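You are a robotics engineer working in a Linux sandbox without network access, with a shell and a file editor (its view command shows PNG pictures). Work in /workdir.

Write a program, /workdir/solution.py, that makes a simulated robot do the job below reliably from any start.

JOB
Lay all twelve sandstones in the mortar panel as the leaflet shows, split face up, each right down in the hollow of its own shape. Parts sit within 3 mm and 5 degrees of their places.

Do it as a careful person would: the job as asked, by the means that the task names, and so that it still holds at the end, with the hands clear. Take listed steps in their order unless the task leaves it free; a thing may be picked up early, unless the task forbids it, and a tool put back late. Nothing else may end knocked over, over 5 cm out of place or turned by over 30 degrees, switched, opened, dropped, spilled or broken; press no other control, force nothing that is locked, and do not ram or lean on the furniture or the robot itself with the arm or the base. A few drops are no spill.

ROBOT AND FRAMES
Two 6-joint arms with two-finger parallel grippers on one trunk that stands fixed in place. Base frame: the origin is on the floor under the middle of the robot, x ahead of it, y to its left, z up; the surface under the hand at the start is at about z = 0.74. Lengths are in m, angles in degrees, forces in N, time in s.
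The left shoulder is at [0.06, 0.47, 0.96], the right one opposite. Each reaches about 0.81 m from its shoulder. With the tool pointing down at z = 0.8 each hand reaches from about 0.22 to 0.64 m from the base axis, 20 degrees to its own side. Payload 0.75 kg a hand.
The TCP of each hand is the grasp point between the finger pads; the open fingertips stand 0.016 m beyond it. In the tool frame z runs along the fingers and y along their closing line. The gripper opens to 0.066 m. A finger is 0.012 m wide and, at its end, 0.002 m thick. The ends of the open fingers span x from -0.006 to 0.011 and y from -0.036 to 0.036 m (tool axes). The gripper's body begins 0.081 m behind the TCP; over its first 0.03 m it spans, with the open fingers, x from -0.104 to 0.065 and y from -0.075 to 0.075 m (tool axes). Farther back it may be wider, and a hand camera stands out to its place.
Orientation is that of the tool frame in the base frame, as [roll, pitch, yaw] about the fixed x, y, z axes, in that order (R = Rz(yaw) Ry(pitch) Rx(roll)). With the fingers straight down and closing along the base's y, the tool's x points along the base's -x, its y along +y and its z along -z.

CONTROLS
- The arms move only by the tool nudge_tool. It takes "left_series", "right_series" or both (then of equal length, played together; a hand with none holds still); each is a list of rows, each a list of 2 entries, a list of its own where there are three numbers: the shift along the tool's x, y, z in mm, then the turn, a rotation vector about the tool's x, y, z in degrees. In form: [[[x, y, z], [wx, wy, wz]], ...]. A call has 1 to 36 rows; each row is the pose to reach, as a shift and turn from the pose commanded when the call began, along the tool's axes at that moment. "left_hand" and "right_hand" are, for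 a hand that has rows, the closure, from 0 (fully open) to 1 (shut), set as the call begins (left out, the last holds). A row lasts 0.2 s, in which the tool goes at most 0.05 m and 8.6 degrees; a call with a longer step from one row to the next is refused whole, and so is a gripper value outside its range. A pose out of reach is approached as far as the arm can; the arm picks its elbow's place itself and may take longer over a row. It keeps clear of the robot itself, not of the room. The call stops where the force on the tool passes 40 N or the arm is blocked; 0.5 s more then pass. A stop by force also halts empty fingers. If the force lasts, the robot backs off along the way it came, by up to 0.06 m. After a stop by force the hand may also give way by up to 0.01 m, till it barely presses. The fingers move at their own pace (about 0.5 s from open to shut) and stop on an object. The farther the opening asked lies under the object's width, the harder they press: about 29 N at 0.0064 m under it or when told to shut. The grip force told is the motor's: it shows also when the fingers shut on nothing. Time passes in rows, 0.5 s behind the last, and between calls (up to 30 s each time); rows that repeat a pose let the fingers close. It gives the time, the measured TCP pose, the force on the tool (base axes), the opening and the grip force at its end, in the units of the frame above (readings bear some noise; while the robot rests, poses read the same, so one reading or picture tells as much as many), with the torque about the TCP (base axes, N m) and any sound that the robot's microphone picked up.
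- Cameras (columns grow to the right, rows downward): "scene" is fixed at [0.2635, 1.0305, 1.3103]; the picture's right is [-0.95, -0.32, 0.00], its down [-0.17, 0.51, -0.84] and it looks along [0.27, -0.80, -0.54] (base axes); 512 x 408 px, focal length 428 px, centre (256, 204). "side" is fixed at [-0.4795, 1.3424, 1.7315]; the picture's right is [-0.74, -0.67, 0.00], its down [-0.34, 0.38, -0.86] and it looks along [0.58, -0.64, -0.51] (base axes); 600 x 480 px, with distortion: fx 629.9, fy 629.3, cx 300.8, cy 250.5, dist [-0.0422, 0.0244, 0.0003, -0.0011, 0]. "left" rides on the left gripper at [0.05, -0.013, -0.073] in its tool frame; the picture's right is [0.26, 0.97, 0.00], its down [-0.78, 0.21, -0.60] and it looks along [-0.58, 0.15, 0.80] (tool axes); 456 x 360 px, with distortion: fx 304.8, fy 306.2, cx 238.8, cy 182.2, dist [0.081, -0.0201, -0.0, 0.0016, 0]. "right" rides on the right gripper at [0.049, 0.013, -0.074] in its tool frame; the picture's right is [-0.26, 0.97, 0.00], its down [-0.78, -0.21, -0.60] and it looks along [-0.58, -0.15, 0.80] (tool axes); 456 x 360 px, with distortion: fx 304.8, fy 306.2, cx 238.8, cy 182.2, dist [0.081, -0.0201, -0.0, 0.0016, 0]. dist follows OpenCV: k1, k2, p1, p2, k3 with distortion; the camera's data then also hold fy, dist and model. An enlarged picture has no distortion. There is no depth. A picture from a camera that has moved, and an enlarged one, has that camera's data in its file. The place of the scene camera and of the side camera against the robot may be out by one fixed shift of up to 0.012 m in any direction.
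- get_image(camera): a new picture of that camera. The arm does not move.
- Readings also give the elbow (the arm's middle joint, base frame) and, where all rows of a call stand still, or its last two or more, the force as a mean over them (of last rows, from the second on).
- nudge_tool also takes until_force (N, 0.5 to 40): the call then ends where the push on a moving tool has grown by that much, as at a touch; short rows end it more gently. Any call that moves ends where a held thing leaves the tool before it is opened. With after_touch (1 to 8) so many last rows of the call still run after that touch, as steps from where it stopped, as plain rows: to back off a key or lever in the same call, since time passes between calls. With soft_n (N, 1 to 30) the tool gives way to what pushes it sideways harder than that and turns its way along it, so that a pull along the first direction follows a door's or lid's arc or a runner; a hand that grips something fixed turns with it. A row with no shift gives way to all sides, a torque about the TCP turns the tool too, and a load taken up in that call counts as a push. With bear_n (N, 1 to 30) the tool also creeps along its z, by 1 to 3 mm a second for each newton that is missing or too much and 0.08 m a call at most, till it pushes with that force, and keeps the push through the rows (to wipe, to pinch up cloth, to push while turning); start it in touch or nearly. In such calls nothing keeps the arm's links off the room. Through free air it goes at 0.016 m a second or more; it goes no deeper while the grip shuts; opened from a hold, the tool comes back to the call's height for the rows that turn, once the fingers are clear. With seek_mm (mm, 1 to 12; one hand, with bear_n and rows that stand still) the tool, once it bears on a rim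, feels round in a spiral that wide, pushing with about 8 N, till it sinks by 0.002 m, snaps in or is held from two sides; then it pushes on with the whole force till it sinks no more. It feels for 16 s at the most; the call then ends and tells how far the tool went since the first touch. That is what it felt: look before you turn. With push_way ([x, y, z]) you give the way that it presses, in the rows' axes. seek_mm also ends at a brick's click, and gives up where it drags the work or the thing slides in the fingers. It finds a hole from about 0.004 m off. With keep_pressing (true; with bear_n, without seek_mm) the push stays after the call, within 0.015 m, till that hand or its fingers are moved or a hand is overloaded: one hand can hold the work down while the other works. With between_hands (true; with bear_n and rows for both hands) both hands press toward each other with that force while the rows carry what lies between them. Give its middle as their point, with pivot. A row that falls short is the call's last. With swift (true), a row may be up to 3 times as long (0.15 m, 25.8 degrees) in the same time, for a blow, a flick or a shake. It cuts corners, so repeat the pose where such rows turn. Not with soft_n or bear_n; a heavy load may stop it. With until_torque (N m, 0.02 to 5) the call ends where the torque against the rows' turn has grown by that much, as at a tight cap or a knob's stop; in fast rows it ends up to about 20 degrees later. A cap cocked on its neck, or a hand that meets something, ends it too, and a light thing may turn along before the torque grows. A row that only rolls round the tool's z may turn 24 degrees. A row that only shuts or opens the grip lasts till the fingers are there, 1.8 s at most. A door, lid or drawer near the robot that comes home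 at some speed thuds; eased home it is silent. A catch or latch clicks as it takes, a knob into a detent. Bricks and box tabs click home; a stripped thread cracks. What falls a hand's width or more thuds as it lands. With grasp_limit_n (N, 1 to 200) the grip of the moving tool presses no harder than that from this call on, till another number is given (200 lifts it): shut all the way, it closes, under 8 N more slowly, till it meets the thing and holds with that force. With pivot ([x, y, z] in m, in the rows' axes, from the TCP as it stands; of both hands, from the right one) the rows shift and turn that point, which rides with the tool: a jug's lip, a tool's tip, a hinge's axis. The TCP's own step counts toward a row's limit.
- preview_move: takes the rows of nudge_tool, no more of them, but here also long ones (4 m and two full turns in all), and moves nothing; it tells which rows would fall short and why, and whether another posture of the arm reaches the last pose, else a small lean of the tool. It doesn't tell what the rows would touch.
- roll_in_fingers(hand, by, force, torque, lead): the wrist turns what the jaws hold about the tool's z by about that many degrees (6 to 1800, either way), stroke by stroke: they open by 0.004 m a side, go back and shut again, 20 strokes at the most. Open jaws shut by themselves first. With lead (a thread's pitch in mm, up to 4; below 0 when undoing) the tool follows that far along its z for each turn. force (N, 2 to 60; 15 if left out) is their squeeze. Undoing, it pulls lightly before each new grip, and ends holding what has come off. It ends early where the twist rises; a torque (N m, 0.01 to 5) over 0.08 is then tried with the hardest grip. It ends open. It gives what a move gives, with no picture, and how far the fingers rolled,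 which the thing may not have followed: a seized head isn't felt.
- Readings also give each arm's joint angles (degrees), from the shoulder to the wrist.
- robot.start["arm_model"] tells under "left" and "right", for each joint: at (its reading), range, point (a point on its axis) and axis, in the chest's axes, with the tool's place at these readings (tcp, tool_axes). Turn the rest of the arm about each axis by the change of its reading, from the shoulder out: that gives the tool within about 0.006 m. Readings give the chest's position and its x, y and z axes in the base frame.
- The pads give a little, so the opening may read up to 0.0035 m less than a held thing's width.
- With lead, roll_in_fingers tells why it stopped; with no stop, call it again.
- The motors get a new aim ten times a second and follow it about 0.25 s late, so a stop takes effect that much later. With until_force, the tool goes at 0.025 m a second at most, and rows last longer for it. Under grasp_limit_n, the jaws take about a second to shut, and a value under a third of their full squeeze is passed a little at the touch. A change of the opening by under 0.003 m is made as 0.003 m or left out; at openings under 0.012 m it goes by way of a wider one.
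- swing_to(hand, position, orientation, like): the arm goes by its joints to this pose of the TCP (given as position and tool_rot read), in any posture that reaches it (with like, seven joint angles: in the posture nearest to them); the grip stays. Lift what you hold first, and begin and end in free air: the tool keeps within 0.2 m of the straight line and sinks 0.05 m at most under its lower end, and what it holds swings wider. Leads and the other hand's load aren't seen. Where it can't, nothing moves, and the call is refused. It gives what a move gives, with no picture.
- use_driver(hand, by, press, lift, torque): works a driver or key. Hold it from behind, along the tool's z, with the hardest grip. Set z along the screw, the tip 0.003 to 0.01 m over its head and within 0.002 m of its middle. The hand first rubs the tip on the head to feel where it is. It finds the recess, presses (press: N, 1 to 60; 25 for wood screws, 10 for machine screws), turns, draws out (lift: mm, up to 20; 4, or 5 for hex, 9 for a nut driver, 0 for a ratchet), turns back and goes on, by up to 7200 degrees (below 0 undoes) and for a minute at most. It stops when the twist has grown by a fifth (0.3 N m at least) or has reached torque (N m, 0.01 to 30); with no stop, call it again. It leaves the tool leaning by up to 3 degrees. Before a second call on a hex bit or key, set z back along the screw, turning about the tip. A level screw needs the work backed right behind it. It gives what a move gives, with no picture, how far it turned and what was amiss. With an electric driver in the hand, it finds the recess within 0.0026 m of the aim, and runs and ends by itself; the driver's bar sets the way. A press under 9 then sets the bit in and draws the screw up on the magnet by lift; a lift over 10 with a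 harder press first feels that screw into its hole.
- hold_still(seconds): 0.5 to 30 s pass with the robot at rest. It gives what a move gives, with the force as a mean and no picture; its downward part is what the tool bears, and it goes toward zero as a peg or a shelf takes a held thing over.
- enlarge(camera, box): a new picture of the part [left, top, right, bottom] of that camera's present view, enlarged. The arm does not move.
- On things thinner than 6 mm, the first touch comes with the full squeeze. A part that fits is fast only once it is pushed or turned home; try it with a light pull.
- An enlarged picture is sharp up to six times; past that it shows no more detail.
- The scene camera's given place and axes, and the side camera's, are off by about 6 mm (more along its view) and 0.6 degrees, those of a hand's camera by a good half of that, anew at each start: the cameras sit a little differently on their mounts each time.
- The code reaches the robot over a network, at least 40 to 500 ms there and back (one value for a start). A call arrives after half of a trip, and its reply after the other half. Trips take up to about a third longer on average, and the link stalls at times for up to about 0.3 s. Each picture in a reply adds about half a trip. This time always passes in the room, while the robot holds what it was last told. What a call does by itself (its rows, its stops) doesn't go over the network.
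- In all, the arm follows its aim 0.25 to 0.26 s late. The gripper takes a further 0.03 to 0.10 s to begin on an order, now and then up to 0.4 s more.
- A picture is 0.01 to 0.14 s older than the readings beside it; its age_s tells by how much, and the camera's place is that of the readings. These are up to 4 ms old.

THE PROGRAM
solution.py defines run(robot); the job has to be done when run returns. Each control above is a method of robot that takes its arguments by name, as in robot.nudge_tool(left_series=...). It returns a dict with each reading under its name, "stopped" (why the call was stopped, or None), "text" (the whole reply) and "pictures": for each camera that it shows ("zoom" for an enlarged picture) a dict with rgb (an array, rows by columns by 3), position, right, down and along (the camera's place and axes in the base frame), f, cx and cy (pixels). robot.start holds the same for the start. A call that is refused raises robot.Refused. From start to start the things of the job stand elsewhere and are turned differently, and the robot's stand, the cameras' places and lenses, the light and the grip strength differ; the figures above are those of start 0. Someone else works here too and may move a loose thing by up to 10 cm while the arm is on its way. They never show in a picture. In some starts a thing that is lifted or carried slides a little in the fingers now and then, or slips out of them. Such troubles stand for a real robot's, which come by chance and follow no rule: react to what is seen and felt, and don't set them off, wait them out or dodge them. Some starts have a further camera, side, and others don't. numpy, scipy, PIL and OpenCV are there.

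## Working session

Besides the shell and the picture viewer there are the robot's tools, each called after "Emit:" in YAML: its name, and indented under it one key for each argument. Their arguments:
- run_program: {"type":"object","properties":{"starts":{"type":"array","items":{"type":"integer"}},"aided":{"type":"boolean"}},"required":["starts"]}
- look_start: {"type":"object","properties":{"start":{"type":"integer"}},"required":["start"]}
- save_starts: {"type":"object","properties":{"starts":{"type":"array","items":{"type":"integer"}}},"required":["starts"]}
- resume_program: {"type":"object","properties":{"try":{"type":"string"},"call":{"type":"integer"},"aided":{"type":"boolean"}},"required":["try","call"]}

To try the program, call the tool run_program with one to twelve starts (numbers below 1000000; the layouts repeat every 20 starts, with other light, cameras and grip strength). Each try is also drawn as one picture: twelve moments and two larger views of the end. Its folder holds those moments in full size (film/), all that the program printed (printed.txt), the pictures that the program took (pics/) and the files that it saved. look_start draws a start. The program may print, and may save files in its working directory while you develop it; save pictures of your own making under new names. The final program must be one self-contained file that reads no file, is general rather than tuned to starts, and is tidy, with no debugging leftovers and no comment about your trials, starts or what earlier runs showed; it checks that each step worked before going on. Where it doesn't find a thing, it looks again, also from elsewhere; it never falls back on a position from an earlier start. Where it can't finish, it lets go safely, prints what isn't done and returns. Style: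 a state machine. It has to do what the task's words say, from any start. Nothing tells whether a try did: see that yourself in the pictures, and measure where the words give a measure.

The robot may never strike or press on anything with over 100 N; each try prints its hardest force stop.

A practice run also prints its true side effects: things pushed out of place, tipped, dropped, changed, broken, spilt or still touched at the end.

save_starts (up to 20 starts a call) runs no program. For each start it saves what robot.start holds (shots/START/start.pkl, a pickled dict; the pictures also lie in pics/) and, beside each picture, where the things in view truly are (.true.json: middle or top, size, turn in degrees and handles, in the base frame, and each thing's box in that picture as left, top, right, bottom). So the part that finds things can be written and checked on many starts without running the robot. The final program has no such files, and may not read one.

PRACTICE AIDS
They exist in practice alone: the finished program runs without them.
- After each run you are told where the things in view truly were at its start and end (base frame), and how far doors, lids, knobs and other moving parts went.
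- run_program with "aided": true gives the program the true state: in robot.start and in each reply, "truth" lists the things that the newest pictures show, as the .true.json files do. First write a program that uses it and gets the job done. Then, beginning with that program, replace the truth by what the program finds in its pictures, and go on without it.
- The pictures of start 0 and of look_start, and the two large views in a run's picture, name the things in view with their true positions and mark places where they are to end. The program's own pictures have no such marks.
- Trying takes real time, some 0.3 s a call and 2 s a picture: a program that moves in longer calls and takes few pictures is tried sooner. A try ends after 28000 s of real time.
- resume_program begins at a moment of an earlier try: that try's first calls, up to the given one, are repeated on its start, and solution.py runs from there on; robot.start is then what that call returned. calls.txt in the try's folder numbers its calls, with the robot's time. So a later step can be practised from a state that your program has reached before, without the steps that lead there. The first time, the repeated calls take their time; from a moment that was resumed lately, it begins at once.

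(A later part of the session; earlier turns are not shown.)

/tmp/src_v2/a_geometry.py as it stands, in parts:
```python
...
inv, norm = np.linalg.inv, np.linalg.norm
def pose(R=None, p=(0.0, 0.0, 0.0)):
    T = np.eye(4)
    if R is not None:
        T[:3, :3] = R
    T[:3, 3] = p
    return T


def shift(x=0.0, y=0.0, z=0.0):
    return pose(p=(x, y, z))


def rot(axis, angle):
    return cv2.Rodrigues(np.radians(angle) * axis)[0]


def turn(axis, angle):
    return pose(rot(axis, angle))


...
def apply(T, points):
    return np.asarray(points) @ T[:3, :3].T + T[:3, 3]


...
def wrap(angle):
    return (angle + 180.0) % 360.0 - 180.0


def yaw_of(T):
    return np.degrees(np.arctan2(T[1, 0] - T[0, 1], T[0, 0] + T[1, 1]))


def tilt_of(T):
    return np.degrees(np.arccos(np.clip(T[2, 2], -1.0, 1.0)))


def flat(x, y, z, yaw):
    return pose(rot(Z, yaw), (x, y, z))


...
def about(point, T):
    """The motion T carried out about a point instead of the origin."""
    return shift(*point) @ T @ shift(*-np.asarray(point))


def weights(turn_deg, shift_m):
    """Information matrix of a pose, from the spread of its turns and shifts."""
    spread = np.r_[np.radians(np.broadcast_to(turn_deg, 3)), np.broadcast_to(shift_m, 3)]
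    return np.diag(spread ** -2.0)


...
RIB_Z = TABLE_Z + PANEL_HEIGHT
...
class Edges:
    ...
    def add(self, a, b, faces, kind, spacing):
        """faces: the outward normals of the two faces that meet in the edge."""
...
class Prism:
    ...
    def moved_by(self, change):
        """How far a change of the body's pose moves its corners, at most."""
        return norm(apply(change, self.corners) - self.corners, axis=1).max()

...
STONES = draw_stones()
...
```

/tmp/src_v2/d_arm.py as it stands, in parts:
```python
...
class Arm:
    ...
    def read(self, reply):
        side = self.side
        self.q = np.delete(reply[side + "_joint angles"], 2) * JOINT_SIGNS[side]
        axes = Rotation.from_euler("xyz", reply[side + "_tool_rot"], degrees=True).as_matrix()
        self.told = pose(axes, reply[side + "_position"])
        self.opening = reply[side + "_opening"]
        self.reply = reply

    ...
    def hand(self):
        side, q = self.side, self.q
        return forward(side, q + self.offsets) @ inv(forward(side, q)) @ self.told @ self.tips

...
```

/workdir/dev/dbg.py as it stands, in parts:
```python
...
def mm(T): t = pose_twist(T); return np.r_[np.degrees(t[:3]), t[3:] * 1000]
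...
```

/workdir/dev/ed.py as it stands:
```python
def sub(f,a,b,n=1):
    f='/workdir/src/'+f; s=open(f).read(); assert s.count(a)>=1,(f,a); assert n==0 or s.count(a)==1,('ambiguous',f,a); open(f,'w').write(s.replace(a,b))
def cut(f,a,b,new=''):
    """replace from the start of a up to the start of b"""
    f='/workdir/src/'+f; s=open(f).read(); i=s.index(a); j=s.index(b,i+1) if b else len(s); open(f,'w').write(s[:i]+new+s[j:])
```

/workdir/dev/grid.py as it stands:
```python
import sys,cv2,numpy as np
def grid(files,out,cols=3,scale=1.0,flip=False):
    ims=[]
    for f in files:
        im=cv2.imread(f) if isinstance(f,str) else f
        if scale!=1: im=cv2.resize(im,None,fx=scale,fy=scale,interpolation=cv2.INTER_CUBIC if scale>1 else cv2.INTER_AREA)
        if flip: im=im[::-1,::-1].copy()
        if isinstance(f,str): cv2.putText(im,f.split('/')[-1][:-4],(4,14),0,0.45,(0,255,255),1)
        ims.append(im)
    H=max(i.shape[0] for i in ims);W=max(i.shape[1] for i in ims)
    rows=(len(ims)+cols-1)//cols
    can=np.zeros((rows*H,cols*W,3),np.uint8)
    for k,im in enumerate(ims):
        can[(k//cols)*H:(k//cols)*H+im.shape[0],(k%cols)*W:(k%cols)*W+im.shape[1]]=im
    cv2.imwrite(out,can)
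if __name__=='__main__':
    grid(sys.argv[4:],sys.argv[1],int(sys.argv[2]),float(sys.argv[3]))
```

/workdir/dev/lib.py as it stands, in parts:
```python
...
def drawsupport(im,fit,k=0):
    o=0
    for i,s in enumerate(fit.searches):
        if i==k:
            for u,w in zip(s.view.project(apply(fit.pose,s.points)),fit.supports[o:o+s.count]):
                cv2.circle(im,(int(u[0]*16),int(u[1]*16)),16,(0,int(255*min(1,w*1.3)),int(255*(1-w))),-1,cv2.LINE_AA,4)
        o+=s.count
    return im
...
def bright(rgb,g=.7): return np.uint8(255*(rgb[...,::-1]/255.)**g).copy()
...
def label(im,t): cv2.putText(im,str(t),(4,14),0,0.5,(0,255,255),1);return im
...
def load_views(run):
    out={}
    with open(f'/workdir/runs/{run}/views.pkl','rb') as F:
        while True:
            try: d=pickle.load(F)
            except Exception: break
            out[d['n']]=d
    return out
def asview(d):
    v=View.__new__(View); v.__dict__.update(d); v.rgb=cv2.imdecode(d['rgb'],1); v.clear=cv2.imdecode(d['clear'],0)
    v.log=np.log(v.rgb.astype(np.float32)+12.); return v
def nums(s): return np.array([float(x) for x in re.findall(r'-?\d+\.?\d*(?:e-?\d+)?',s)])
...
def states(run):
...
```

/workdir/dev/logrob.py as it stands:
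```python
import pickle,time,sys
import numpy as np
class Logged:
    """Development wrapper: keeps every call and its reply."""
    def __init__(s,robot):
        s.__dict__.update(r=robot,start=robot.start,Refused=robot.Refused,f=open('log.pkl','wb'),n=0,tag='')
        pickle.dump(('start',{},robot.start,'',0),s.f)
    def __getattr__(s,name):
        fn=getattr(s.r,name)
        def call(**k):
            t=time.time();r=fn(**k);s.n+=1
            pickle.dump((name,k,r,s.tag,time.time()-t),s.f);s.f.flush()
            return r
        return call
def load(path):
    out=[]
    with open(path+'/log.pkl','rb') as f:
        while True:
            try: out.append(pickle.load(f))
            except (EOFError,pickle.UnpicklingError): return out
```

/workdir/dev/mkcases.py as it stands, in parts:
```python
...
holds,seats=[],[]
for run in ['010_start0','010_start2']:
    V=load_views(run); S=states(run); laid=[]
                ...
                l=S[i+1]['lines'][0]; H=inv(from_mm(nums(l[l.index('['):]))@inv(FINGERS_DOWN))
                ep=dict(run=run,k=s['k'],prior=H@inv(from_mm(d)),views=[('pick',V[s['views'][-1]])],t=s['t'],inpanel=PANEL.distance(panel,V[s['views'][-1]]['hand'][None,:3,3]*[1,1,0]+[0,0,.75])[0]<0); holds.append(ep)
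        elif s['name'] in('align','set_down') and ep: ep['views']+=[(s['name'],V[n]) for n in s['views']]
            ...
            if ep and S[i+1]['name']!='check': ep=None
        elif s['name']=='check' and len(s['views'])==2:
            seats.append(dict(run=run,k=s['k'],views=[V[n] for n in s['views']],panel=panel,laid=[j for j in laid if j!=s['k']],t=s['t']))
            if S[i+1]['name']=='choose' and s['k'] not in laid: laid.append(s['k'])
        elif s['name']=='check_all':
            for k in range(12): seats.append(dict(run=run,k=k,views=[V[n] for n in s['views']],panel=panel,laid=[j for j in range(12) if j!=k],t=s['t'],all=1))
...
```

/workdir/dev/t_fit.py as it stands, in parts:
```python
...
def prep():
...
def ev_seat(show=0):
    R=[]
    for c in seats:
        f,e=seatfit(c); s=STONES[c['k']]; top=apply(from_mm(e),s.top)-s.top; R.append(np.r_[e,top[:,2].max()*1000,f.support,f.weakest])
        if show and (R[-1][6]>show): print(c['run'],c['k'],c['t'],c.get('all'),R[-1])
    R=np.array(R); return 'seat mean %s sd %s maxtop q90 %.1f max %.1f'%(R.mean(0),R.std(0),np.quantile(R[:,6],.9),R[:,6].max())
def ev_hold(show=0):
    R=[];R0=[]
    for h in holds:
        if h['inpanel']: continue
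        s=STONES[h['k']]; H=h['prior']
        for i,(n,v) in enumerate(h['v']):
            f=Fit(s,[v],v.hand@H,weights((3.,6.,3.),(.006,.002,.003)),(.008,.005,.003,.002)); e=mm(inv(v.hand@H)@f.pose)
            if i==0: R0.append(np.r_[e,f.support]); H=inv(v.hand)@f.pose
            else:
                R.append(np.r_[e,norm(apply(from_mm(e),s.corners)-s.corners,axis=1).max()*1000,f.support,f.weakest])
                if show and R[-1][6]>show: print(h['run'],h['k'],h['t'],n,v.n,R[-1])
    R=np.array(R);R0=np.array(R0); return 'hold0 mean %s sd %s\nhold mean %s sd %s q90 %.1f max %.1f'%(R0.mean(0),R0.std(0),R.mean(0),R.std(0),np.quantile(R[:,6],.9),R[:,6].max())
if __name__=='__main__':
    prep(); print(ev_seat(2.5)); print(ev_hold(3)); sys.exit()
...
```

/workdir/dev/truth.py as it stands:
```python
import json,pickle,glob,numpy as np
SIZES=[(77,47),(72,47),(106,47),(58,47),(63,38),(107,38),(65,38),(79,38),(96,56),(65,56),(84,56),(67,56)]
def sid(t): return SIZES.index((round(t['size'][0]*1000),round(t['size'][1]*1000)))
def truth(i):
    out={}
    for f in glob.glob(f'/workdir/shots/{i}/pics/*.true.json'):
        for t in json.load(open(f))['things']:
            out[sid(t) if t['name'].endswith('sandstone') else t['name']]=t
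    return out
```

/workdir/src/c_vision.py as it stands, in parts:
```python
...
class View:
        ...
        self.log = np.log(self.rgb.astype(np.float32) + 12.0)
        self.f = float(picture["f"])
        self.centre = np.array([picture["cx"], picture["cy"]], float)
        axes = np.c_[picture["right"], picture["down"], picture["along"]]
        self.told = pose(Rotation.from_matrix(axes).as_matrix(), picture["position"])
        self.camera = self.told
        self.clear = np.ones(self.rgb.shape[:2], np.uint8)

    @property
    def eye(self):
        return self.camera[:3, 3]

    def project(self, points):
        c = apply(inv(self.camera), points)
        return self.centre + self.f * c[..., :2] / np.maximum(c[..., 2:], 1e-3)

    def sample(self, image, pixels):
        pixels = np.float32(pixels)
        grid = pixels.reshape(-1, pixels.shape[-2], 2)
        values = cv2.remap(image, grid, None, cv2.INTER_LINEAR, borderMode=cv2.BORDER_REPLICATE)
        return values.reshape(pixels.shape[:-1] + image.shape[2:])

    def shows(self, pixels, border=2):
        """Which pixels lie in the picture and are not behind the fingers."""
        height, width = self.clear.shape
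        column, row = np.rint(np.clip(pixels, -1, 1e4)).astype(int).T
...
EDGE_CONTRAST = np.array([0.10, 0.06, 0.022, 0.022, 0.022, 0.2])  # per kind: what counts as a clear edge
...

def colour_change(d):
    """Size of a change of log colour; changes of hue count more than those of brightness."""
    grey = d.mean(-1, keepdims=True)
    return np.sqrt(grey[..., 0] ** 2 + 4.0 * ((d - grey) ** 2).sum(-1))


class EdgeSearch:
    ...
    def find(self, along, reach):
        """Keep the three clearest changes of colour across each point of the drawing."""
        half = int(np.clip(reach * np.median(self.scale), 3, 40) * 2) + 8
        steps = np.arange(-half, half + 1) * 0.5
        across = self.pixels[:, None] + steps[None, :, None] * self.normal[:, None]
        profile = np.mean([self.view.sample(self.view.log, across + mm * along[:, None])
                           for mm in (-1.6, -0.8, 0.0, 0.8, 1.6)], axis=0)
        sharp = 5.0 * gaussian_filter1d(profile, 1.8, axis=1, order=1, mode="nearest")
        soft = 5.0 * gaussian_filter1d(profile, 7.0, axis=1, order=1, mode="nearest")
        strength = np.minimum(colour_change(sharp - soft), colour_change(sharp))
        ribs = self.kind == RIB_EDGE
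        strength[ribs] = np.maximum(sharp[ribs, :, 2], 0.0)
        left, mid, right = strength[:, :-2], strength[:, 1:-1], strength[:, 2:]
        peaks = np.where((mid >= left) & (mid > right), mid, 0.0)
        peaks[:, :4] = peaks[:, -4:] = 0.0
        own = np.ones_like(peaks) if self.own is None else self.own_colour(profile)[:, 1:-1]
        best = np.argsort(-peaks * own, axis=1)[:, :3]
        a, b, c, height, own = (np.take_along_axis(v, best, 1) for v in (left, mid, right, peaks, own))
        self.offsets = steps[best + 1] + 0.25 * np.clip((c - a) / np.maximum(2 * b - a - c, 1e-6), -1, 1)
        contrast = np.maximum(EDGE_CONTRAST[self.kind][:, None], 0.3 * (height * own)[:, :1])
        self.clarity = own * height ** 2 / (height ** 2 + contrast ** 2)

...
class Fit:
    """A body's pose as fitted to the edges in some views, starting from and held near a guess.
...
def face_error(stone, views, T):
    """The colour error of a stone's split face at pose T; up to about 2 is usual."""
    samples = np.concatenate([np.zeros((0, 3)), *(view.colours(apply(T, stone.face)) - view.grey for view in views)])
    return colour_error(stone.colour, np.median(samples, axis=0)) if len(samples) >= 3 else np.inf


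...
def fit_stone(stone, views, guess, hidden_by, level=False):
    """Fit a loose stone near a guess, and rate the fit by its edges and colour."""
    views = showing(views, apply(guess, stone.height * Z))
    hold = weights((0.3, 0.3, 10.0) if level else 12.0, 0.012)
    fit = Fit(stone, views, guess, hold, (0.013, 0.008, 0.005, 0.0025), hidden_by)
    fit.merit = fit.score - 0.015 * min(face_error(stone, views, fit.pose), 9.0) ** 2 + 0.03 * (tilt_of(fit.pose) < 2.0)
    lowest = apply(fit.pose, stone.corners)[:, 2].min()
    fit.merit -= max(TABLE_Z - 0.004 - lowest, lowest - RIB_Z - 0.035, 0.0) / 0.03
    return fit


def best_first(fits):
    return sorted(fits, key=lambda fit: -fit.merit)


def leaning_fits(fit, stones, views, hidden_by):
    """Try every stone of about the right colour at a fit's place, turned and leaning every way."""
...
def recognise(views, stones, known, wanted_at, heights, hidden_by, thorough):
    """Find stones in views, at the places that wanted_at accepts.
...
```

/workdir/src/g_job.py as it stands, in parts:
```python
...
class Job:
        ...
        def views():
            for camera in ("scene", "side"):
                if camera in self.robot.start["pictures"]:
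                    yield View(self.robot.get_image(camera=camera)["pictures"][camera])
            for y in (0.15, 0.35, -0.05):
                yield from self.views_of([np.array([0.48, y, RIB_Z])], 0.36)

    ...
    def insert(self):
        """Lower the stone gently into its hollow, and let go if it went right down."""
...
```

View /workdir/view/sh.jpg

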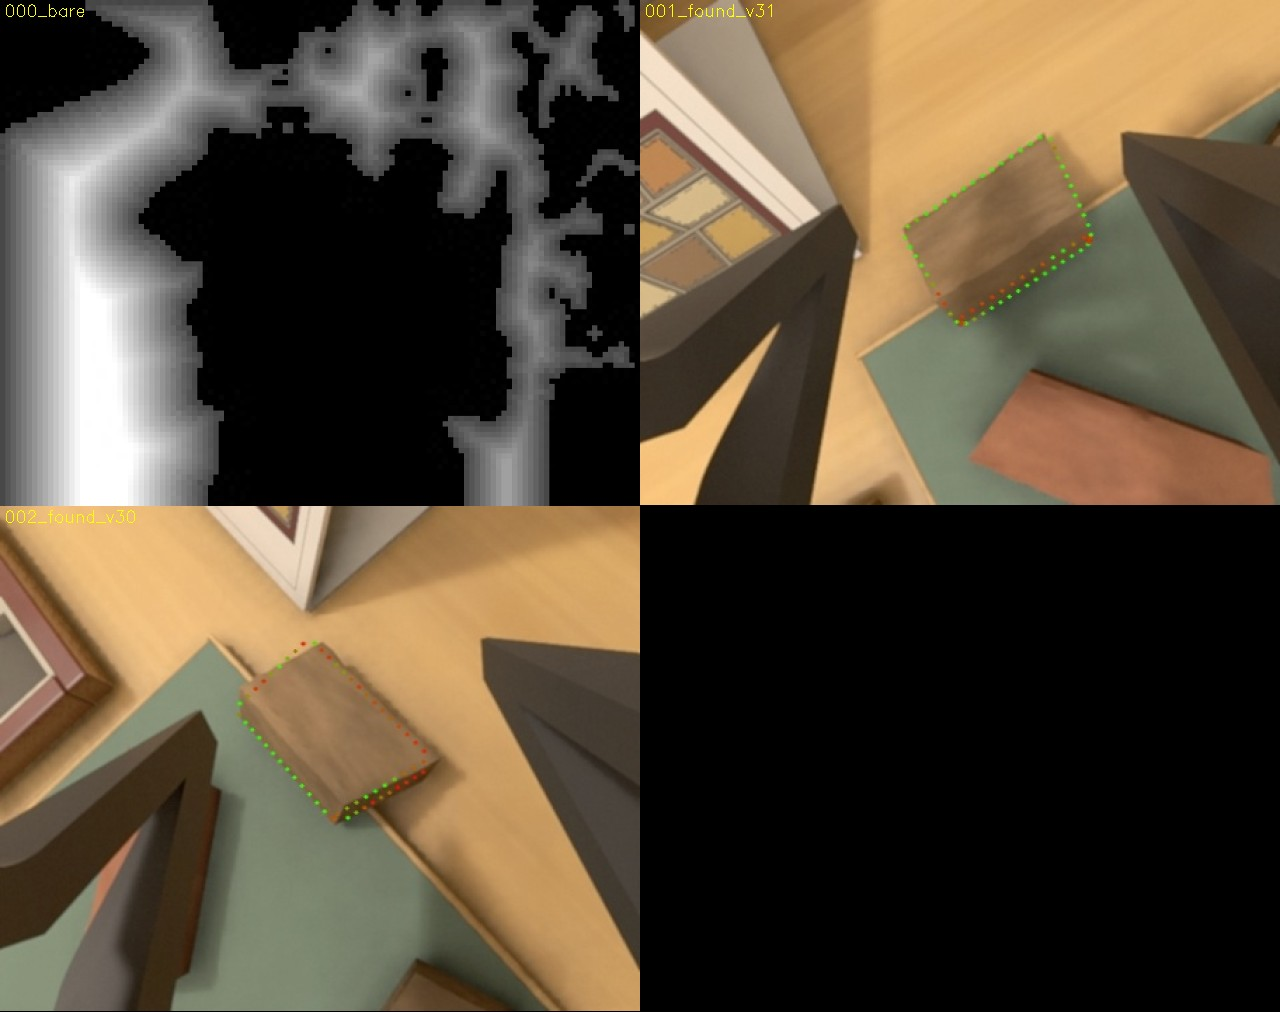

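```bash
cd /workdir/dev && python - <<'E'
from lib import *
V=load_views('014_start14'); vs=[asview(V[n]) for n in (30,31)]; st=STONES[0]
T=shift(.675,-.156,.762)@turn(Y,26)@flat(0,0,-.013,-89)
f=fit_stone(st,vs,T,[]); print(f.merit,f.support,f.seen,face_error(st,vs,f.pose),f.pose[:3,3]*1000,tilt_of(f.pose),apply(f.pose,st.corners)[:,2].min())
ims=[drawsupport(bright(s.view.rgb),f,i) for i,s in enumerate(f.searches)]
g=fit_stone(st,vs,flat(.6766,-.1484,.7412,-88),[],True); print(g.merit,g.support)
L=best_first(leaning_fits(g,[st],vs,[]))
for l in L[:6]: print('%.2f %.2f'%(l.merit,l.support),l.pose[:3,3]*1000,round(yaw_of(l.pose)),round(tilt_of(l.pose)))
ims+=[drawsupport(bright(s.view.rgb),L[0],i) for i,s in enumerate(L[0].searches)]
cv2.imwrite('../view/sh.jpg',np.vstack([np.hstack(ims[:2]),np.hstack(ims[2:])]))
for v in vs: print(v.eye,v.q)
E
grep -m3 "   right 9\|   left 9\|misfit" ../runs/014_start14/notes.txt
```

```text
0.5462688018008282 0.6806134044285959 155 0.7549139212129806 [ 672.09 -148.98  743.7 ] 24.42037041097814 0.7328641897506173
0.5670518760396454 0.5613986671938168
0.54 0.58 [ 677.03 -146.95  741.01] -86 4
0.54 0.54 [ 676.84 -148.17  740.57] -88 1
0.53 0.53 [ 676.77 -147.68  740.55] -88 1
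0.53 0.53 [ 675.96 -147.64  740.89] -88 2
0.53 0.57 [ 677.47 -148.53  741.74] -92 4
0.52 0.56 [ 678.92 -147.05  741.34] 90 10
[ 0.67 -0.21  0.95] [ 15.8  54.6  53.7  47.9  45.5 106.7]
[ 0.62 -0.15  0.95] [  39.4   61.6   39.7  -47.8   61.3 -104.8]
   misfit [0.3 1.2 0.6 0.6 0.9 0.7 0.7 0.4 0.8 0.9 0.6 1.2 0.9 0.8 0.7 1.1 1.6 0.7]
    left 9 [ 4.4  0.3 13.4] [ 1.1  0.2 -0.2 -1.9  0.1  0.2] [-0.2 -0.   0.  -1.4  1.6  0.4]
    right 9 [ 2.2  1.9 12.2] [ 0.3  0.4 -0.5 -0.1 -1.2  2.2] [ 0.1  0.1  0.   1.9 -0.9 -5.8]
```

View /workdir/view/sh.jpg

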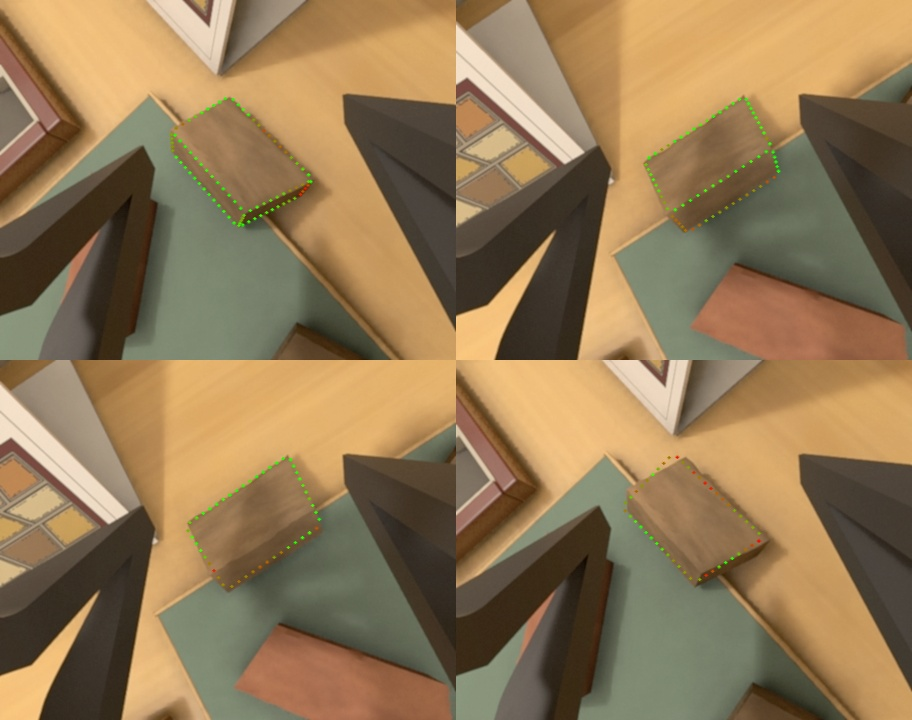

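```bash
cd /workdir/dev && cat > t_insp.py <<'E'
import sys,glob,os,time; sys.path.insert(0,'/workdir/dev')
import lib; from lib import *
def build(pats):
    C=[]
    for d in sorted(sum((glob.glob(f'/workdir/runs/{p}_*') for p in pats),[])):
        run=os.path.basename(d)
        if not os.path.exists(d+'/views.pkl'): continue
        S=states(run); tr=truth(int(run[9:])%20); V=load_views(run); seen=set()
        for s in S:
            if s['name']=='pick': seen.add(s['k'])
            if s['name'] in('inspect','search') and len(s['views'])==2 and s['k'] not in seen and s['k'] in tr:
                t=tr[s['k']]; v=asview(V[s['views'][0]]); u=v.project(np.array([t['centre']]))[0]
                if norm(u-[v.centre[0],v.centre[1]-.1*v.f])<.2*v.f: C.append(dict(run=run,k=s['k'],t=t,views=[V[n] for n in s['views']])); seen.add(s['k'])
    pickle.dump(C,open('/workdir/view/insp.pkl','wb')); print(len(C),sum(c['t']['tilt']>4 for c in C))
def one(c):
    vs=[asview(d) for d in c['views']]; t=c['t']; p=np.array(t['centre']); st=STONES[c['k']]
    found,_=recognise(vs,STONES[c['k']:],[],lambda q:norm(q[:2]-p[:2])<.04,[p[2]+.012],[],True)
    f=found.get(st)
    if f is None: return None
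    return np.r_[(apply(f.pose,.0125*Z)-p)*1000,wrap(yaw_of(f.pose)-t['yaw']),tilt_of(f.pose)-t['tilt'],f.merit]
def ev(sel=lambda c:True,show=True):
    C=[c for c in pickle.load(open('/workdir/view/insp.pkl','rb')) if sel(c)]; t=time.time(); R=[one(c) for c in C]; bad=0
    for c,r in zip(C,R):
        if r is None or abs(r[3])>8 or abs(r[4])>7:
            bad+=1
            if show: print('  ',c['run'],c['k'],c['t']['tilt'],r)
    G=np.array([r for r in R if r is not None]); print('n',len(C),'bad',bad,'median',np.median(G,0),'sd',G.std(0),'%.0fs'%(time.time()-t))
    return C,R
if __name__=='__main__':
    if len(sys.argv)>1: build(sys.argv[1:])
    ev()
E
python - <<'E'
from ed import *
sub('c_vision.py','TABLE_Z - 0.004 - lowest','TABLE_Z - 0.009 - lowest')
E
python t_insp.py 010 011 013 014
```

```text
152 24
   011_start10 7 32 [  -7.74    7.85    8.79 -179.25  -25.      0.6 ]
   011_start13 3 0 [  10.85    3.42    3.45 -172.4    19.16    0.59]
   011_start13 10 0 [ 14.71   0.32  -2.76 179.57   0.13   0.68]
   011_start14 0 26 None
   011_start7 0 17 [-2.22  1.31 -3.54 19.42  7.75  0.64]
   011_start7 8 0 [  0.41  -1.18   0.77 179.     2.     0.7 ]
   014_start14 0 26 [  1.64   7.54  -8.41   1.24 -25.93   0.56]
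n 152 bad 7 median [0.8  0.89 0.   0.02 0.57 0.75] sd [ 5.95  3.1   1.59 28.95  3.79  0.07] 286s
```

```bash
cd /workdir/dev && cat > t_insp2.py <<'E'
from t_insp import *
C=pickle.load(open('/workdir/view/insp.pkl','rb')); ims=[]
for run,k in (('011_start10',7),('011_start13',3),('011_start13',10),('011_start7',8),('011_start7',0)):
    c=[c for c in C if c['run']==run and c['k']==k][0]; vs=[asview(d) for d in c['views']]; t=c['t']; p=np.array(t['centre']); st=STONES[k]
    found,_=recognise(vs,STONES[k:],[],lambda q:norm(q[:2]-p[:2])<.04,[p[2]+.012],[],True); f=found[st]
    T0=flat(*f.pose[:2,3]*.5+p[:2]*.5,p[2]-.0125,t['yaw'])
    g=best_first([fit_stone(st,vs,T0@about(.0125*Z,turn(rot(Z,w)@X,t['tilt'])),[]) for w in range(0,360,45)])[0]
    print(run,k,'found %.2f'%f.merit,'true %.2f'%g.merit,(apply(g.pose,.0125*Z)-p)*1000,wrap(yaw_of(g.pose)-t['yaw']),tilt_of(g.pose),'single',[round(fit_stone(st,[v],g.pose,[]).merit,2) for v in vs],[round(fit_stone(st,[v],f.pose,[]).merit,2) for v in vs])
    row=[]
    for h in (f,g):
        for i,s in enumerate(h.searches):
            u=s.view.project(apply(h.pose,.013*Z)[None])[0].astype(int); im=np.pad(drawsupport(bright(s.view.rgb),h,i),((130,130),(130,130),(0,0)))
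            row.append(im[u[1]:u[1]+260,u[0]:u[0]+260])
    ims.append(np.hstack(row))
cv2.imwrite('../view/sh.jpg',np.vstack(ims))
E
python t_insp2.py; grep -m3 "   right [0-9]\|   left [0-9]\|misfit" ../runs/011_start13/notes.txt
```

```text
011_start10 7 found 0.60 true 0.52 [-7.82  5.8   8.94] 0.30505144253712047 24.742550183781958 single [np.float64(0.5), np.float64(0.47)] [np.float64(0.59), np.float64(0.49)]
011_start13 3 found 0.59 true 0.51 [11.96  3.72  0.8 ] -0.3076621613518853 9.378219175653758 single [np.float64(0.72), np.float64(0.71)] [np.float64(0.48), np.float64(0.52)]
011_start13 10 found 0.68 true 0.59 [12.75  2.51 -2.41] 0.20864800572667264 4.395322011425734 single [np.float64(0.76), np.float64(0.79)] [np.float64(0.67), np.float64(0.64)]
011_start7 8 found 0.70 true 0.65 [-0.01 -3.23  0.61] -0.99963427223841 1.0510475850543095 single [np.float64(0.7), np.float64(0.74)] [np.float64(0.59), np.float64(0.62)]
011_start7 0 found 0.64 true 0.64 [ 1.33  1.53 -5.7 ] -0.5564504991553179 14.704238372414611 single [np.float64(0.61), np.float64(0.61)] [np.float64(0.58), np.float64(0.52)]
   misfit [0.7 0.6 0.5 0.4 0.7 0.8 1.2 0.3 0.4 0.8 1.  0.7 1.4 1.4 0.4 1.2 1.7 0.6]
    left 9 [ 3.4  0.8 14.1] [-0.4  0.1 -0.1  1.6 -2.2  0.8] [-0.6 -0.4  0.  -4.8  2.  -0.2]
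    right 9 [ 0.3  1.9 14.7] [ 1.2  0.5 -0.9 -2.9 -2.4 -2.7] [-0.3  0.5 -0.  -3.5 -1.1 -4.9]
```

View /workdir/view/sh.jpg

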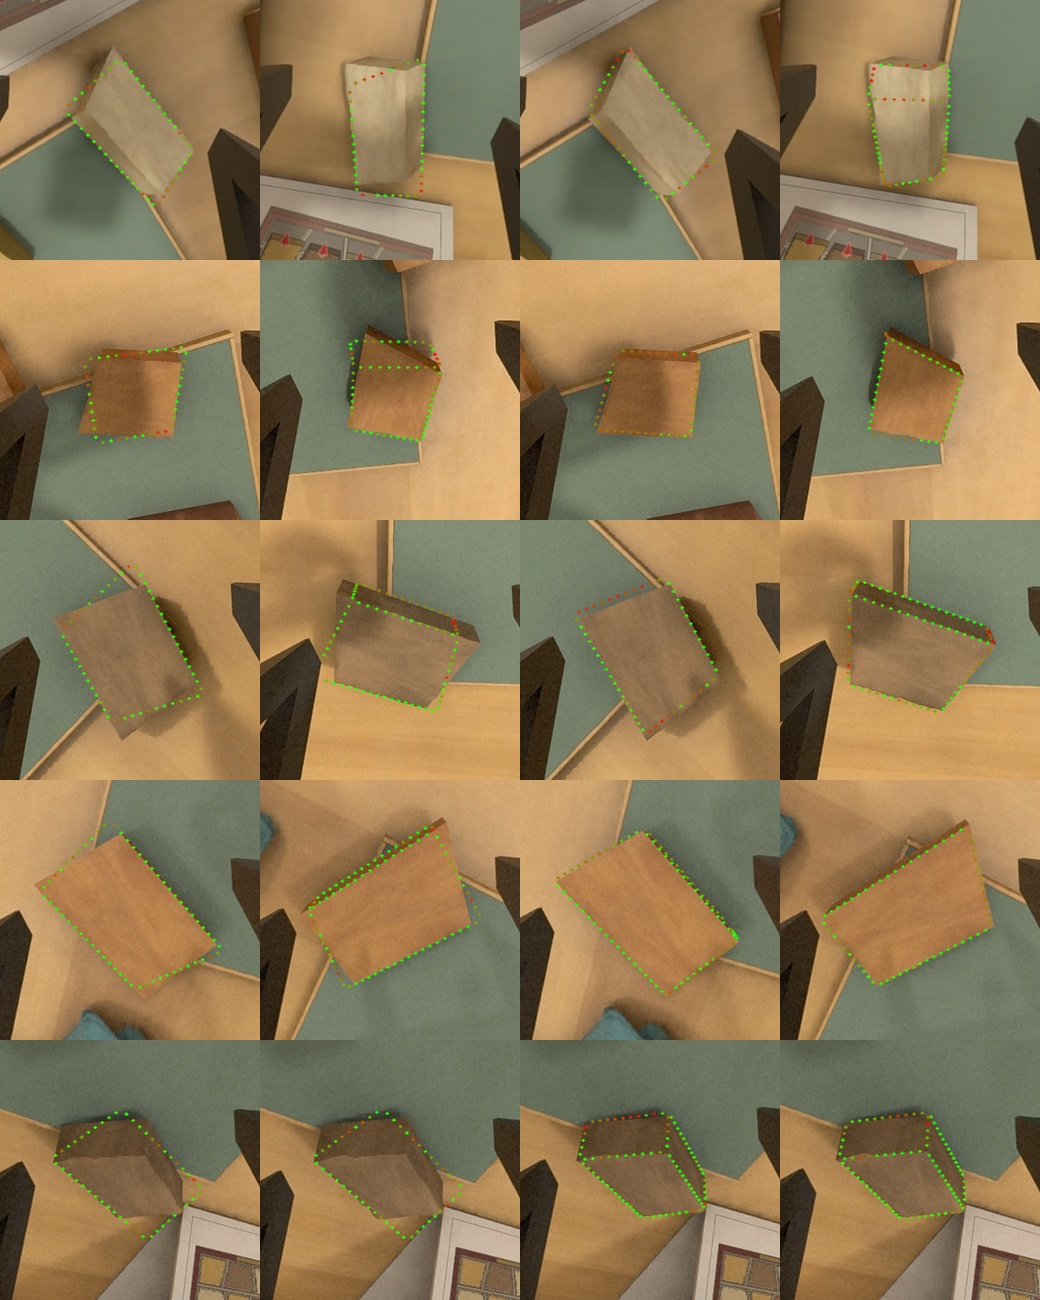

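```bash
cd /workdir/dev && python - <<'E'
from t_insp import *
import collections
C=pickle.load(open('/workdir/view/insp.pkl','rb')); by=collections.defaultdict(list)
rng=np.random.default_rng(0)
def grain(v):
    d=cv2.Sobel(cv2.GaussianBlur(v.log,(0,0),sigmaX=.7,sigmaY=2.),cv2.CV_32F,1,0,ksize=1,scale=1.25)
    d=d-cv2.GaussianBlur(d,(0,0),3.5)
    return float(np.median(colour_change(d[::4,::4])))
for c in C:
    if c['t']['tilt']>0 or len(by[c['run']])>5: continue
    v=asview(c['views'][0]); st=STONES[c['k']]; p=np.array(c['t']['centre'])
    f=fit_stone(st,[v],flat(*p[:2],p[2]-.0125,c['t']['yaw']),[],True)
    rnd=[]
    for _ in range(6):
        T=f.pose@flat(*rng.uniform(-.03,.03,2),0,rng.uniform(20,160)); g=Fit(st,[v],T,weights(.01,.00001),(.0025,)); rnd.append(g.support)
    by[c['run']].append([grain(v)*1000,f.support,np.mean(rnd),v.rgb.mean()])
for r,v in by.items(): print(r,np.mean(v,0))
E
```

```text
010_start0 [20.76  0.81  0.37 84.7 ]
010_start2 [16.87  0.84  0.29 74.15]
011_start1 [25.11  0.77  0.43 95.6 ]
011_start10 [18.49  0.83  0.35 80.99]
011_start13 [33.85  0.74  0.51 82.3 ]
011_start14 [21.04  0.8   0.36 85.  ]
011_start3 [21.93  0.81  0.37 90.64]
011_start4 [20.02  0.83  0.34 84.94]
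011_start5 [23.38  0.81  0.38 81.82]
011_start6 [20.18  0.79  0.36 90.74]
011_start7 [28.93  0.85  0.44 73.59]
011_start8 [15.77  0.85  0.31 74.22]
013_start18 [21.83  0.89  0.44 76.31]
014_start18 [21.57  0.84  0.43 81.52]
014_start5 [18.8   0.9   0.37 72.77]
```

```bash
cd /workdir/dev && python - <<'E'
from ed import *
sub('c_vision.py','''    @property
    def eye(self):
        return self.camera[:3, 3]
''','''    @property
    def eye(self):
        return self.camera[:3, 3]

    @functools.cached_property
    def grain(self):
        """How strong an edge the picture's noise usually feigns."""
        slope = cv2.Sobel(cv2.GaussianBlur(self.log, (0, 0), 0.7, sigmaY=2.0), cv2.CV_32F, 1, 0, ksize=1, scale=1.25)
        return float(np.median(colour_change(slope - cv2.GaussianBlur(slope, (0, 0), 3.5))))
''')
sub('c_vision.py','''        contrast = np.maximum(EDGE_CONTRAST[self.kind][:, None], 0.3 * (height * own)[:, :1])
''','''        contrast = np.maximum(EDGE_CONTRAST[self.kind], PAR['k'] * self.view.grain)
        contrast = np.maximum(contrast[:, None], 0.3 * (height * own)[:, :1])
''')
sub('c_vision.py',"for mm in (-1.6, -0.8, 0.0, 0.8, 1.6)]","for mm in PAR['mm']]")
sub('c_vision.py',"self.clarity = own * height ** 2 / (height ** 2 + contrast ** 2)","self.clarity = own / (1.0 + (contrast / np.maximum(height, 1e-6)) ** PAR['p'])")
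sub('c_vision.py',"def colour_change(d):","PAR = dict(k=0, p=2, mm=(-1.6, -0.8, 0.0, 0.8, 1.6))\ndef colour_change(d):")
E
cat > t_sep.py <<'E'
from t_insp import *
import collections
C=pickle.load(open('/workdir/view/insp.pkl','rb')); n=collections.Counter(); D=[]
for c in C:
    n[c['run']]+=1
    if c['t']['tilt']>0 or n[c['run']]>7: continue
    v=asview(c['views'][0]); st=STONES[c['k']]; p=np.array(c['t']['centre'])
    f=fit_stone(st,[v],flat(*p[:2],p[2]-.0125,c['t']['yaw']),[],True); D.append((c['run'],st,v,f.pose))
w=(-2.4,-1.6,-.8,0,.8,1.6,2.4)
for ch in [dict(k=0,p=2),dict(k=1.5),dict(k=2.2),dict(k=1.5,p=4),dict(k=2,p=4),dict(k=1.5,p=4,mm=w),dict(k=1.2,p=4,mm=w),dict(k=1.5,p=6,mm=w)]:
    PAR.update(ch); R=[]
    for run,st,v,T in D:
        t=fit_stone(st,[v],T,[]).support; fl=max(fit_stone(st,[v],T@flat(x,0,0,180),[]).support for x in(-.005,.005)); rn=fit_stone(st,[v],T@flat(.02,.015,0,70),[]).support
        R.append([t,fl,rn,t-fl,run=='011_start13'])
    R=np.array(R); b=R[:,4]>0
    print(ch,'true %.2f q05 %.2f'%(R[:,0].mean(),np.quantile(R[:,0],.05)),'flip %.2f'%R[:,1].mean(),'rnd %.2f q95 %.2f'%(R[:,2].mean(),np.quantile(R[:,2],.95)),'margin %.3f min %.3f'%(R[:,3].mean(),R[:,3].min()),'| 13:',R[b,:4].mean(0))
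E
python t_sep.py
```

```text
{'k': 0, 'p': 2} true 0.84 q05 0.74 flip 0.65 rnd 0.46 q95 0.61 margin 0.194 min -0.052 | 13: [0.81 0.66 0.57 0.14]
{'k': 1.5} true 0.84 q05 0.74 flip 0.62 rnd 0.39 q95 0.52 margin 0.214 min -0.104 | 13: [0.79 0.63 0.4  0.16]
{'k': 2.2} true 0.83 q05 0.74 flip 0.60 rnd 0.33 q95 0.45 margin 0.238 min -0.128 | 13: [0.78 0.6  0.34 0.18]
{'k': 1.5, 'p': 4} true 0.91 q05 0.82 flip 0.66 rnd 0.39 q95 0.53 margin 0.246 min -0.040 | 13: [0.88 0.65 0.41 0.23]
{'k': 2, 'p': 4} true 0.91 q05 0.82 flip 0.64 rnd 0.33 q95 0.48 margin 0.266 min -0.057 | 13: [0.87 0.64 0.35 0.23]
{'k': 1.5, 'p': 4, 'mm': (-2.4, -1.6, -0.8, 0, 0.8, 1.6, 2.4)} true 0.91 q05 0.81 flip 0.66 rnd 0.37 q95 0.51 margin 0.250 min -0.013 | 13: [0.88 0.68 0.38 0.2 ]
{'k': 1.2, 'p': 4, 'mm': (-2.4, -1.6, -0.8, 0, 0.8, 1.6, 2.4)} true 0.91 q05 0.81 flip 0.68 rnd 0.40 q95 0.55 margin 0.236 min -0.036 | 13: [0.88 0.69 0.43 0.19]
{'k': 1.5, 'p': 6, 'mm': (-2.4, -1.6, -0.8, 0, 0.8, 1.6, 2.4)} true 0.92 q05 0.82 flip 0.68 rnd 0.38 q95 0.53 margin 0.242 min -0.114 | 13: [0.89 0.69 0.4  0.2 ]
```

```bash
cd /workdir/dev && sed -i 's/^for ch in .*/for ch in [dict(k=3,p=4),dict(k=4),dict(k=5.5),dict(k=3,p=3),dict(k=3,p=4,mm=w),dict(k=4,mm=w)]:/' t_sep.py && python t_sep.py
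```

```text
{'k': 3, 'p': 4} true 0.90 q05 0.81 flip 0.61 rnd 0.31 q95 0.46 margin 0.292 min -0.059 | 13: [0.86 0.6  0.32 0.25]
{'k': 4} true 0.89 q05 0.73 flip 0.59 rnd 0.30 q95 0.45 margin 0.302 min -0.056 | 13: [0.84 0.58 0.31 0.25]
{'k': 5.5} true 0.88 q05 0.62 flip 0.57 rnd 0.31 q95 0.47 margin 0.308 min -0.043 | 13: [0.8  0.57 0.28 0.24]
{'k': 3, 'p': 3} true 0.88 q05 0.78 flip 0.60 rnd 0.30 q95 0.46 margin 0.282 min -0.032 | 13: [0.84 0.59 0.3  0.25]
{'k': 3, 'p': 4, 'mm': (-2.4, -1.6, -0.8, 0, 0.8, 1.6, 2.4)} true 0.90 q05 0.80 flip 0.61 rnd 0.31 q95 0.48 margin 0.292 min -0.028 | 13: [0.86 0.6  0.33 0.26]
{'k': 4, 'mm': (-2.4, -1.6, -0.8, 0, 0.8, 1.6, 2.4)} true 0.90 q05 0.71 flip 0.59 rnd 0.31 q95 0.48 margin 0.301 min -0.026 | 13: [0.84 0.57 0.3  0.27]
```

```bash
cd /workdir/dev && python - <<'E'
s=open('mkcases.py').read()
s=s.replace("for run in ['010_start0','010_start2']:","import glob,os\nfor run in [os.path.basename(d) for p in sys.argv[1:] for d in sorted(glob.glob(f'/workdir/runs/{p}_*'))]:")
s=s.replace("""    for s in S:
        for l in s['lines']:
            if l.startswith('panel at'): n=nums(l); panel=flat(n[0]/1000,n[1]/1000,RIB_Z,n[3])
    ep=None
    for i,s in enumerate(S):
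""","""    ep=None; pulled=any(s['name']=='pull_panel' for s in S)
    for i,s in enumerate(S):
        for l in s['lines']:
            if l.startswith('panel at'): n=nums(l); panel=flat(n[0]/1000,n[1]/1000,RIB_Z,n[3])
""")
s=s.replace("elif s['name']=='check' and len(s['views'])==2:","elif s['name']=='check' and len(s['views'])==2 and not pulled:").replace("elif s['name']=='check_all':","elif s['name']=='check_all' and not pulled and len(laid)==12:")
s=s.replace("t=s['t'],inpanel","t=s['t'],grip=[l for l in s['lines'] if l.startswith('grip')][0],inpanel")
open('mkcases.py','w').write(s)
s=open('t_fit.py').read()
s=s.replace("(.008,.005,.003,.002)); e=","(.008,.005,.003,.002),held=True); e=")
s=s[:s.index("if __name__")]+'''if __name__=='__main__':
    prep()
    for ch in eval(sys.argv[1]):
        PAR.update(ch); print(ch); print(ev_seat()); print(ev_hold())
'''
s=s.replace("return 'seat mean %s sd %s maxtop q90 %.1f max %.1f'%(R.mean(0),R.std(0),np.quantile(R[:,6],.9),R[:,6].max())","return 'seat mean %s sd %s maxtop q90 %.1f n>4 %d weakest q02 %.2f'%(R.mean(0),R.std(0)[:6],np.quantile(R[:,6],.9),(R[:,6]>4).sum(),np.quantile(R[:,8],.02))")
s=s.replace("'hold0 mean %s sd %s\\nhold mean %s sd %s q90 %.1f max %.1f'%(R0.mean(0),R0.std(0),R.mean(0),R.std(0),np.quantile(R[:,6],.9),R[:,6].max())","'hold0 med %s q90 %s\\nhold q90 %s n>3 %d/%d support q05 %s'%(np.median(R0,0),np.quantile(abs(R0),.9,axis=0)[:6],np.quantile(abs(R),.9,axis=0)[:7],(R[:,6]>3).sum(),len(R),np.quantile(R[:,7:],.05,axis=0))")
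open('t_fit.py','w').write(s)
E
python mkcases.py 010 011 014 && time python t_fit.py "[dict(k=0,p=2),dict(k=1.5,p=4),dict(k=2.5,p=4)]"
```

```text
275 255
{'k': 0, 'p': 2}
seat mean [-0.37 -0.43  0.09  0.11 -0.16 -1.24 -0.13  0.79  0.75] sd [1.29 1.65 0.55 1.22 0.83 1.07] maxtop q90 1.2 n>4 4 weakest q02 0.59
hold0 med [-0.26 -0.19  0.02  0.46 -0.05 -0.54  0.8 ] q90 [1.32 2.39 0.88 2.43 0.64 1.9 ]
hold q90 [0.96 2.74 0.7  1.65 0.43 1.12 3.97] n>3 43/286 support q05 [0.62 0.56]
{'k': 1.5, 'p': 4}
seat mean [-0.31 -0.48  0.11  0.11 -0.15 -1.24 -0.05  0.86  0.81] sd [1.36 1.73 0.65 1.24 0.84 1.14] maxtop q90 1.3 n>4 4 weakest q02 0.62
hold0 med [-0.27 -0.14  0.03  0.54 -0.05 -0.51  0.87] q90 [1.43 2.45 0.88 2.39 0.65 1.79]
hold q90 [0.96 1.81 0.6  1.16 0.38 1.03 3.22] n>3 32/286 support q05 [0.65 0.5 ]
{'k': 2.5, 'p': 4}
seat mean [-0.32 -0.47  0.09  0.1  -0.15 -1.2  -0.    0.85  0.8 ] sd [1.39 1.78 0.54 1.24 0.83 1.1 ] maxtop q90 1.4 n>4 4 weakest q02 0.63
hold0 med [-0.27 -0.11  0.02  0.57 -0.04 -0.48  0.86] q90 [1.42 2.32 0.9  2.4  0.64 1.67]
hold q90 [0.92 1.2  0.49 1.04 0.37 0.84 2.8 ] n>3 24/286 support q05 [0.57 0.49]
real	0m50.737s
user	0m46.873s
sys	0m4.056s
```

```bash
cd /workdir/dev && python - <<'E'
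from ed import *
sub('c_vision.py',"PAR = dict(k=0, p=2, mm=(-1.6, -0.8, 0.0, 0.8, 1.6))\n","PAR = dict()\n")
sub('c_vision.py',"PAR['k']","2.5");sub('c_vision.py',"PAR['p']","4");sub('c_vision.py',"PAR['mm']","(-1.6, -0.8, 0.0, 0.8, 1.6)")
E
cat > t_hold.py <<'E'
from t_fit import *
def prep_h():
    for h in holds: h['v']=[(n,asview(d)) for n,d in h['views']]
def hfit(s,v,H): return Fit(s,[v],v.hand@H,weights((3.,6.,3.),(.006,.002,.003)),(.008,.005,.003,.002),held=True)
def outliers(fn=hfit,lim=3.5,show=True):
    out=[];D=[]
    for j,h in enumerate(holds):
        if h['inpanel']: continue
        s=STONES[h['k']]; H=h['prior']; E=[];F=[]
        for n,v in h['v']:
            f=fn(s,v,H); F.append(f); E.append(inv(v.hand@H)@f.pose)
        d=[1000*s.moved_by(e) for e in E]; dd=max([1000*s.moved_by(inv(E[0])@e) for e in E]); D.append([d[0],dd,min(f.support for f in F)])
        if dd>lim:
            out.append((j,F))
            if show: print(j,h['run'][4:],h['k'],h['grip'].split(' cost')[0][5:],' | '.join('%.2f %s'%(f.support,np.round(mm(e)[[1,2,3,5]]).astype(int)) for f,e in list(zip(F,E))[:3]))
    D=np.array(D); print('vs prior q50/90',np.quantile(D[:,0],[.5,.9]),'between q50/90',np.quantile(D[:,1],[.5,.9]),'n',len(out),'of',len(D),'support q03',np.quantile(D[:,2],.03))
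    return out
def draw(out,js):
    rows=[]
    for j,F in out:
        if j in js: rows+=[label(drawsupport(bright(f.searches[0].view.rgb),f),j) for f in F[:2]]
    while len(rows)%4: rows.append(np.zeros_like(rows[0]))
    cv2.imwrite('/workdir/view/sh.jpg',np.vstack([np.hstack(rows[i:i+4]) for i in range(0,len(rows),4)]))
if __name__=='__main__':
    prep_h(); out=outliers()
    if len(sys.argv)>1: draw(out,list(map(int,sys.argv[1:])))
E
python t_hold.py
```

```text
37 start0 11 left p16 a0 h16 0.66 [2 0 0 1] | 0.82 [-1  0  1 -1]
48 start2 3 left p35 a-7 h17 0.73 [-1  1  1 -1] | 0.74 [ 2  0 -1  1] | 0.71 [-1  1  1 -1]
84 start1 6 left p0 a0 h16 0.69 [ 1 -1  0 -2] | 0.70 [ 5 -2  2  1]
118 start13 3 right p0 a0 h11 0.87 [ 2  0  0 -3] | 0.82 [ 2  0  0 -7]
119 start13 3 left p24 a0 h17 0.50 [0 0 1 0] | 0.55 [0 1 1 0] | 0.57 [3 0 0 2]
121 start13 4 right p0 a0 h11 0.68 [ 6  0  1 -1] | 0.68 [ 0  1  2 -2]
122 start13 4 left p0 a0 h16 0.40 [ 4 -1 -9 -2] | 0.22 [ 2  2  5 -1] | 0.23 [ 0  2 -3 -2]
133 start13 10 left p0 a0 h16 0.55 [ 2  0  0 -1] | 0.43 [ 2  0 -6 -1] | 0.34 [ 5 -1  3 -2]
134 start13 10 left p0 a0 h16 0.25 [ 0 -2  2 -1] | 0.21 [ 3  1 -6 -4] | 0.35 [ 1 -2 -6 -2]
160 start3 3 left p0 a0 h16 0.81 [ 2  0 -2 -1] | 0.66 [-3  1 -1  0] | 0.65 [ 0  1 -1  0]
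208 start5 10 left p0 a0 h16 0.85 [ 0  0 -1  0] | 0.85 [-2 -1  0 -6]
212 start6 3 right p40 a6 h17 0.76 [ 2 -1 -7  0] | 0.68 [-1  0 -1  2] | 0.73 [ 0  0 -3  1]
213 start6 3 left p30 a0 h17 0.73 [2 0 1 1] | 0.71 [-2  1  3  0]
227 start7 0 right p44 a-12 h18 0.46 [ 1  1 -2  1] | 0.45 [ 4  1 -2  1] | 0.42 [ 5  1 -3  1]
235 start7 4 left p0 a0 h16 0.86 [-1  0  2  0] | 0.70 [ 0  0 -3  4]
241 start7 8 right p0 a0 h11 0.69 [ 0  0 -2  1] | 0.61 [-1  1  1  0] | 0.58 [-1  0  0  0]
261 start8 8 left p-16 a0 h16 0.94 [ 0  0  2 -1] | 0.91 [ 0  0  2 -4]
274 start5 10 left p0 a0 h16 0.87 [ 0 -1  0 -1] | 0.87 [-1 -1  0 -4]
vs prior q50/90 [2.22 4.  ] between q50/90 [0.9  2.33] n 18 of 256 support q03 0.49333185108669353
```

```bash
cd /workdir/dev && python t_hold.py 84 122 133 134 212 227 235 274 >/dev/null
```

```text
(no output)
```

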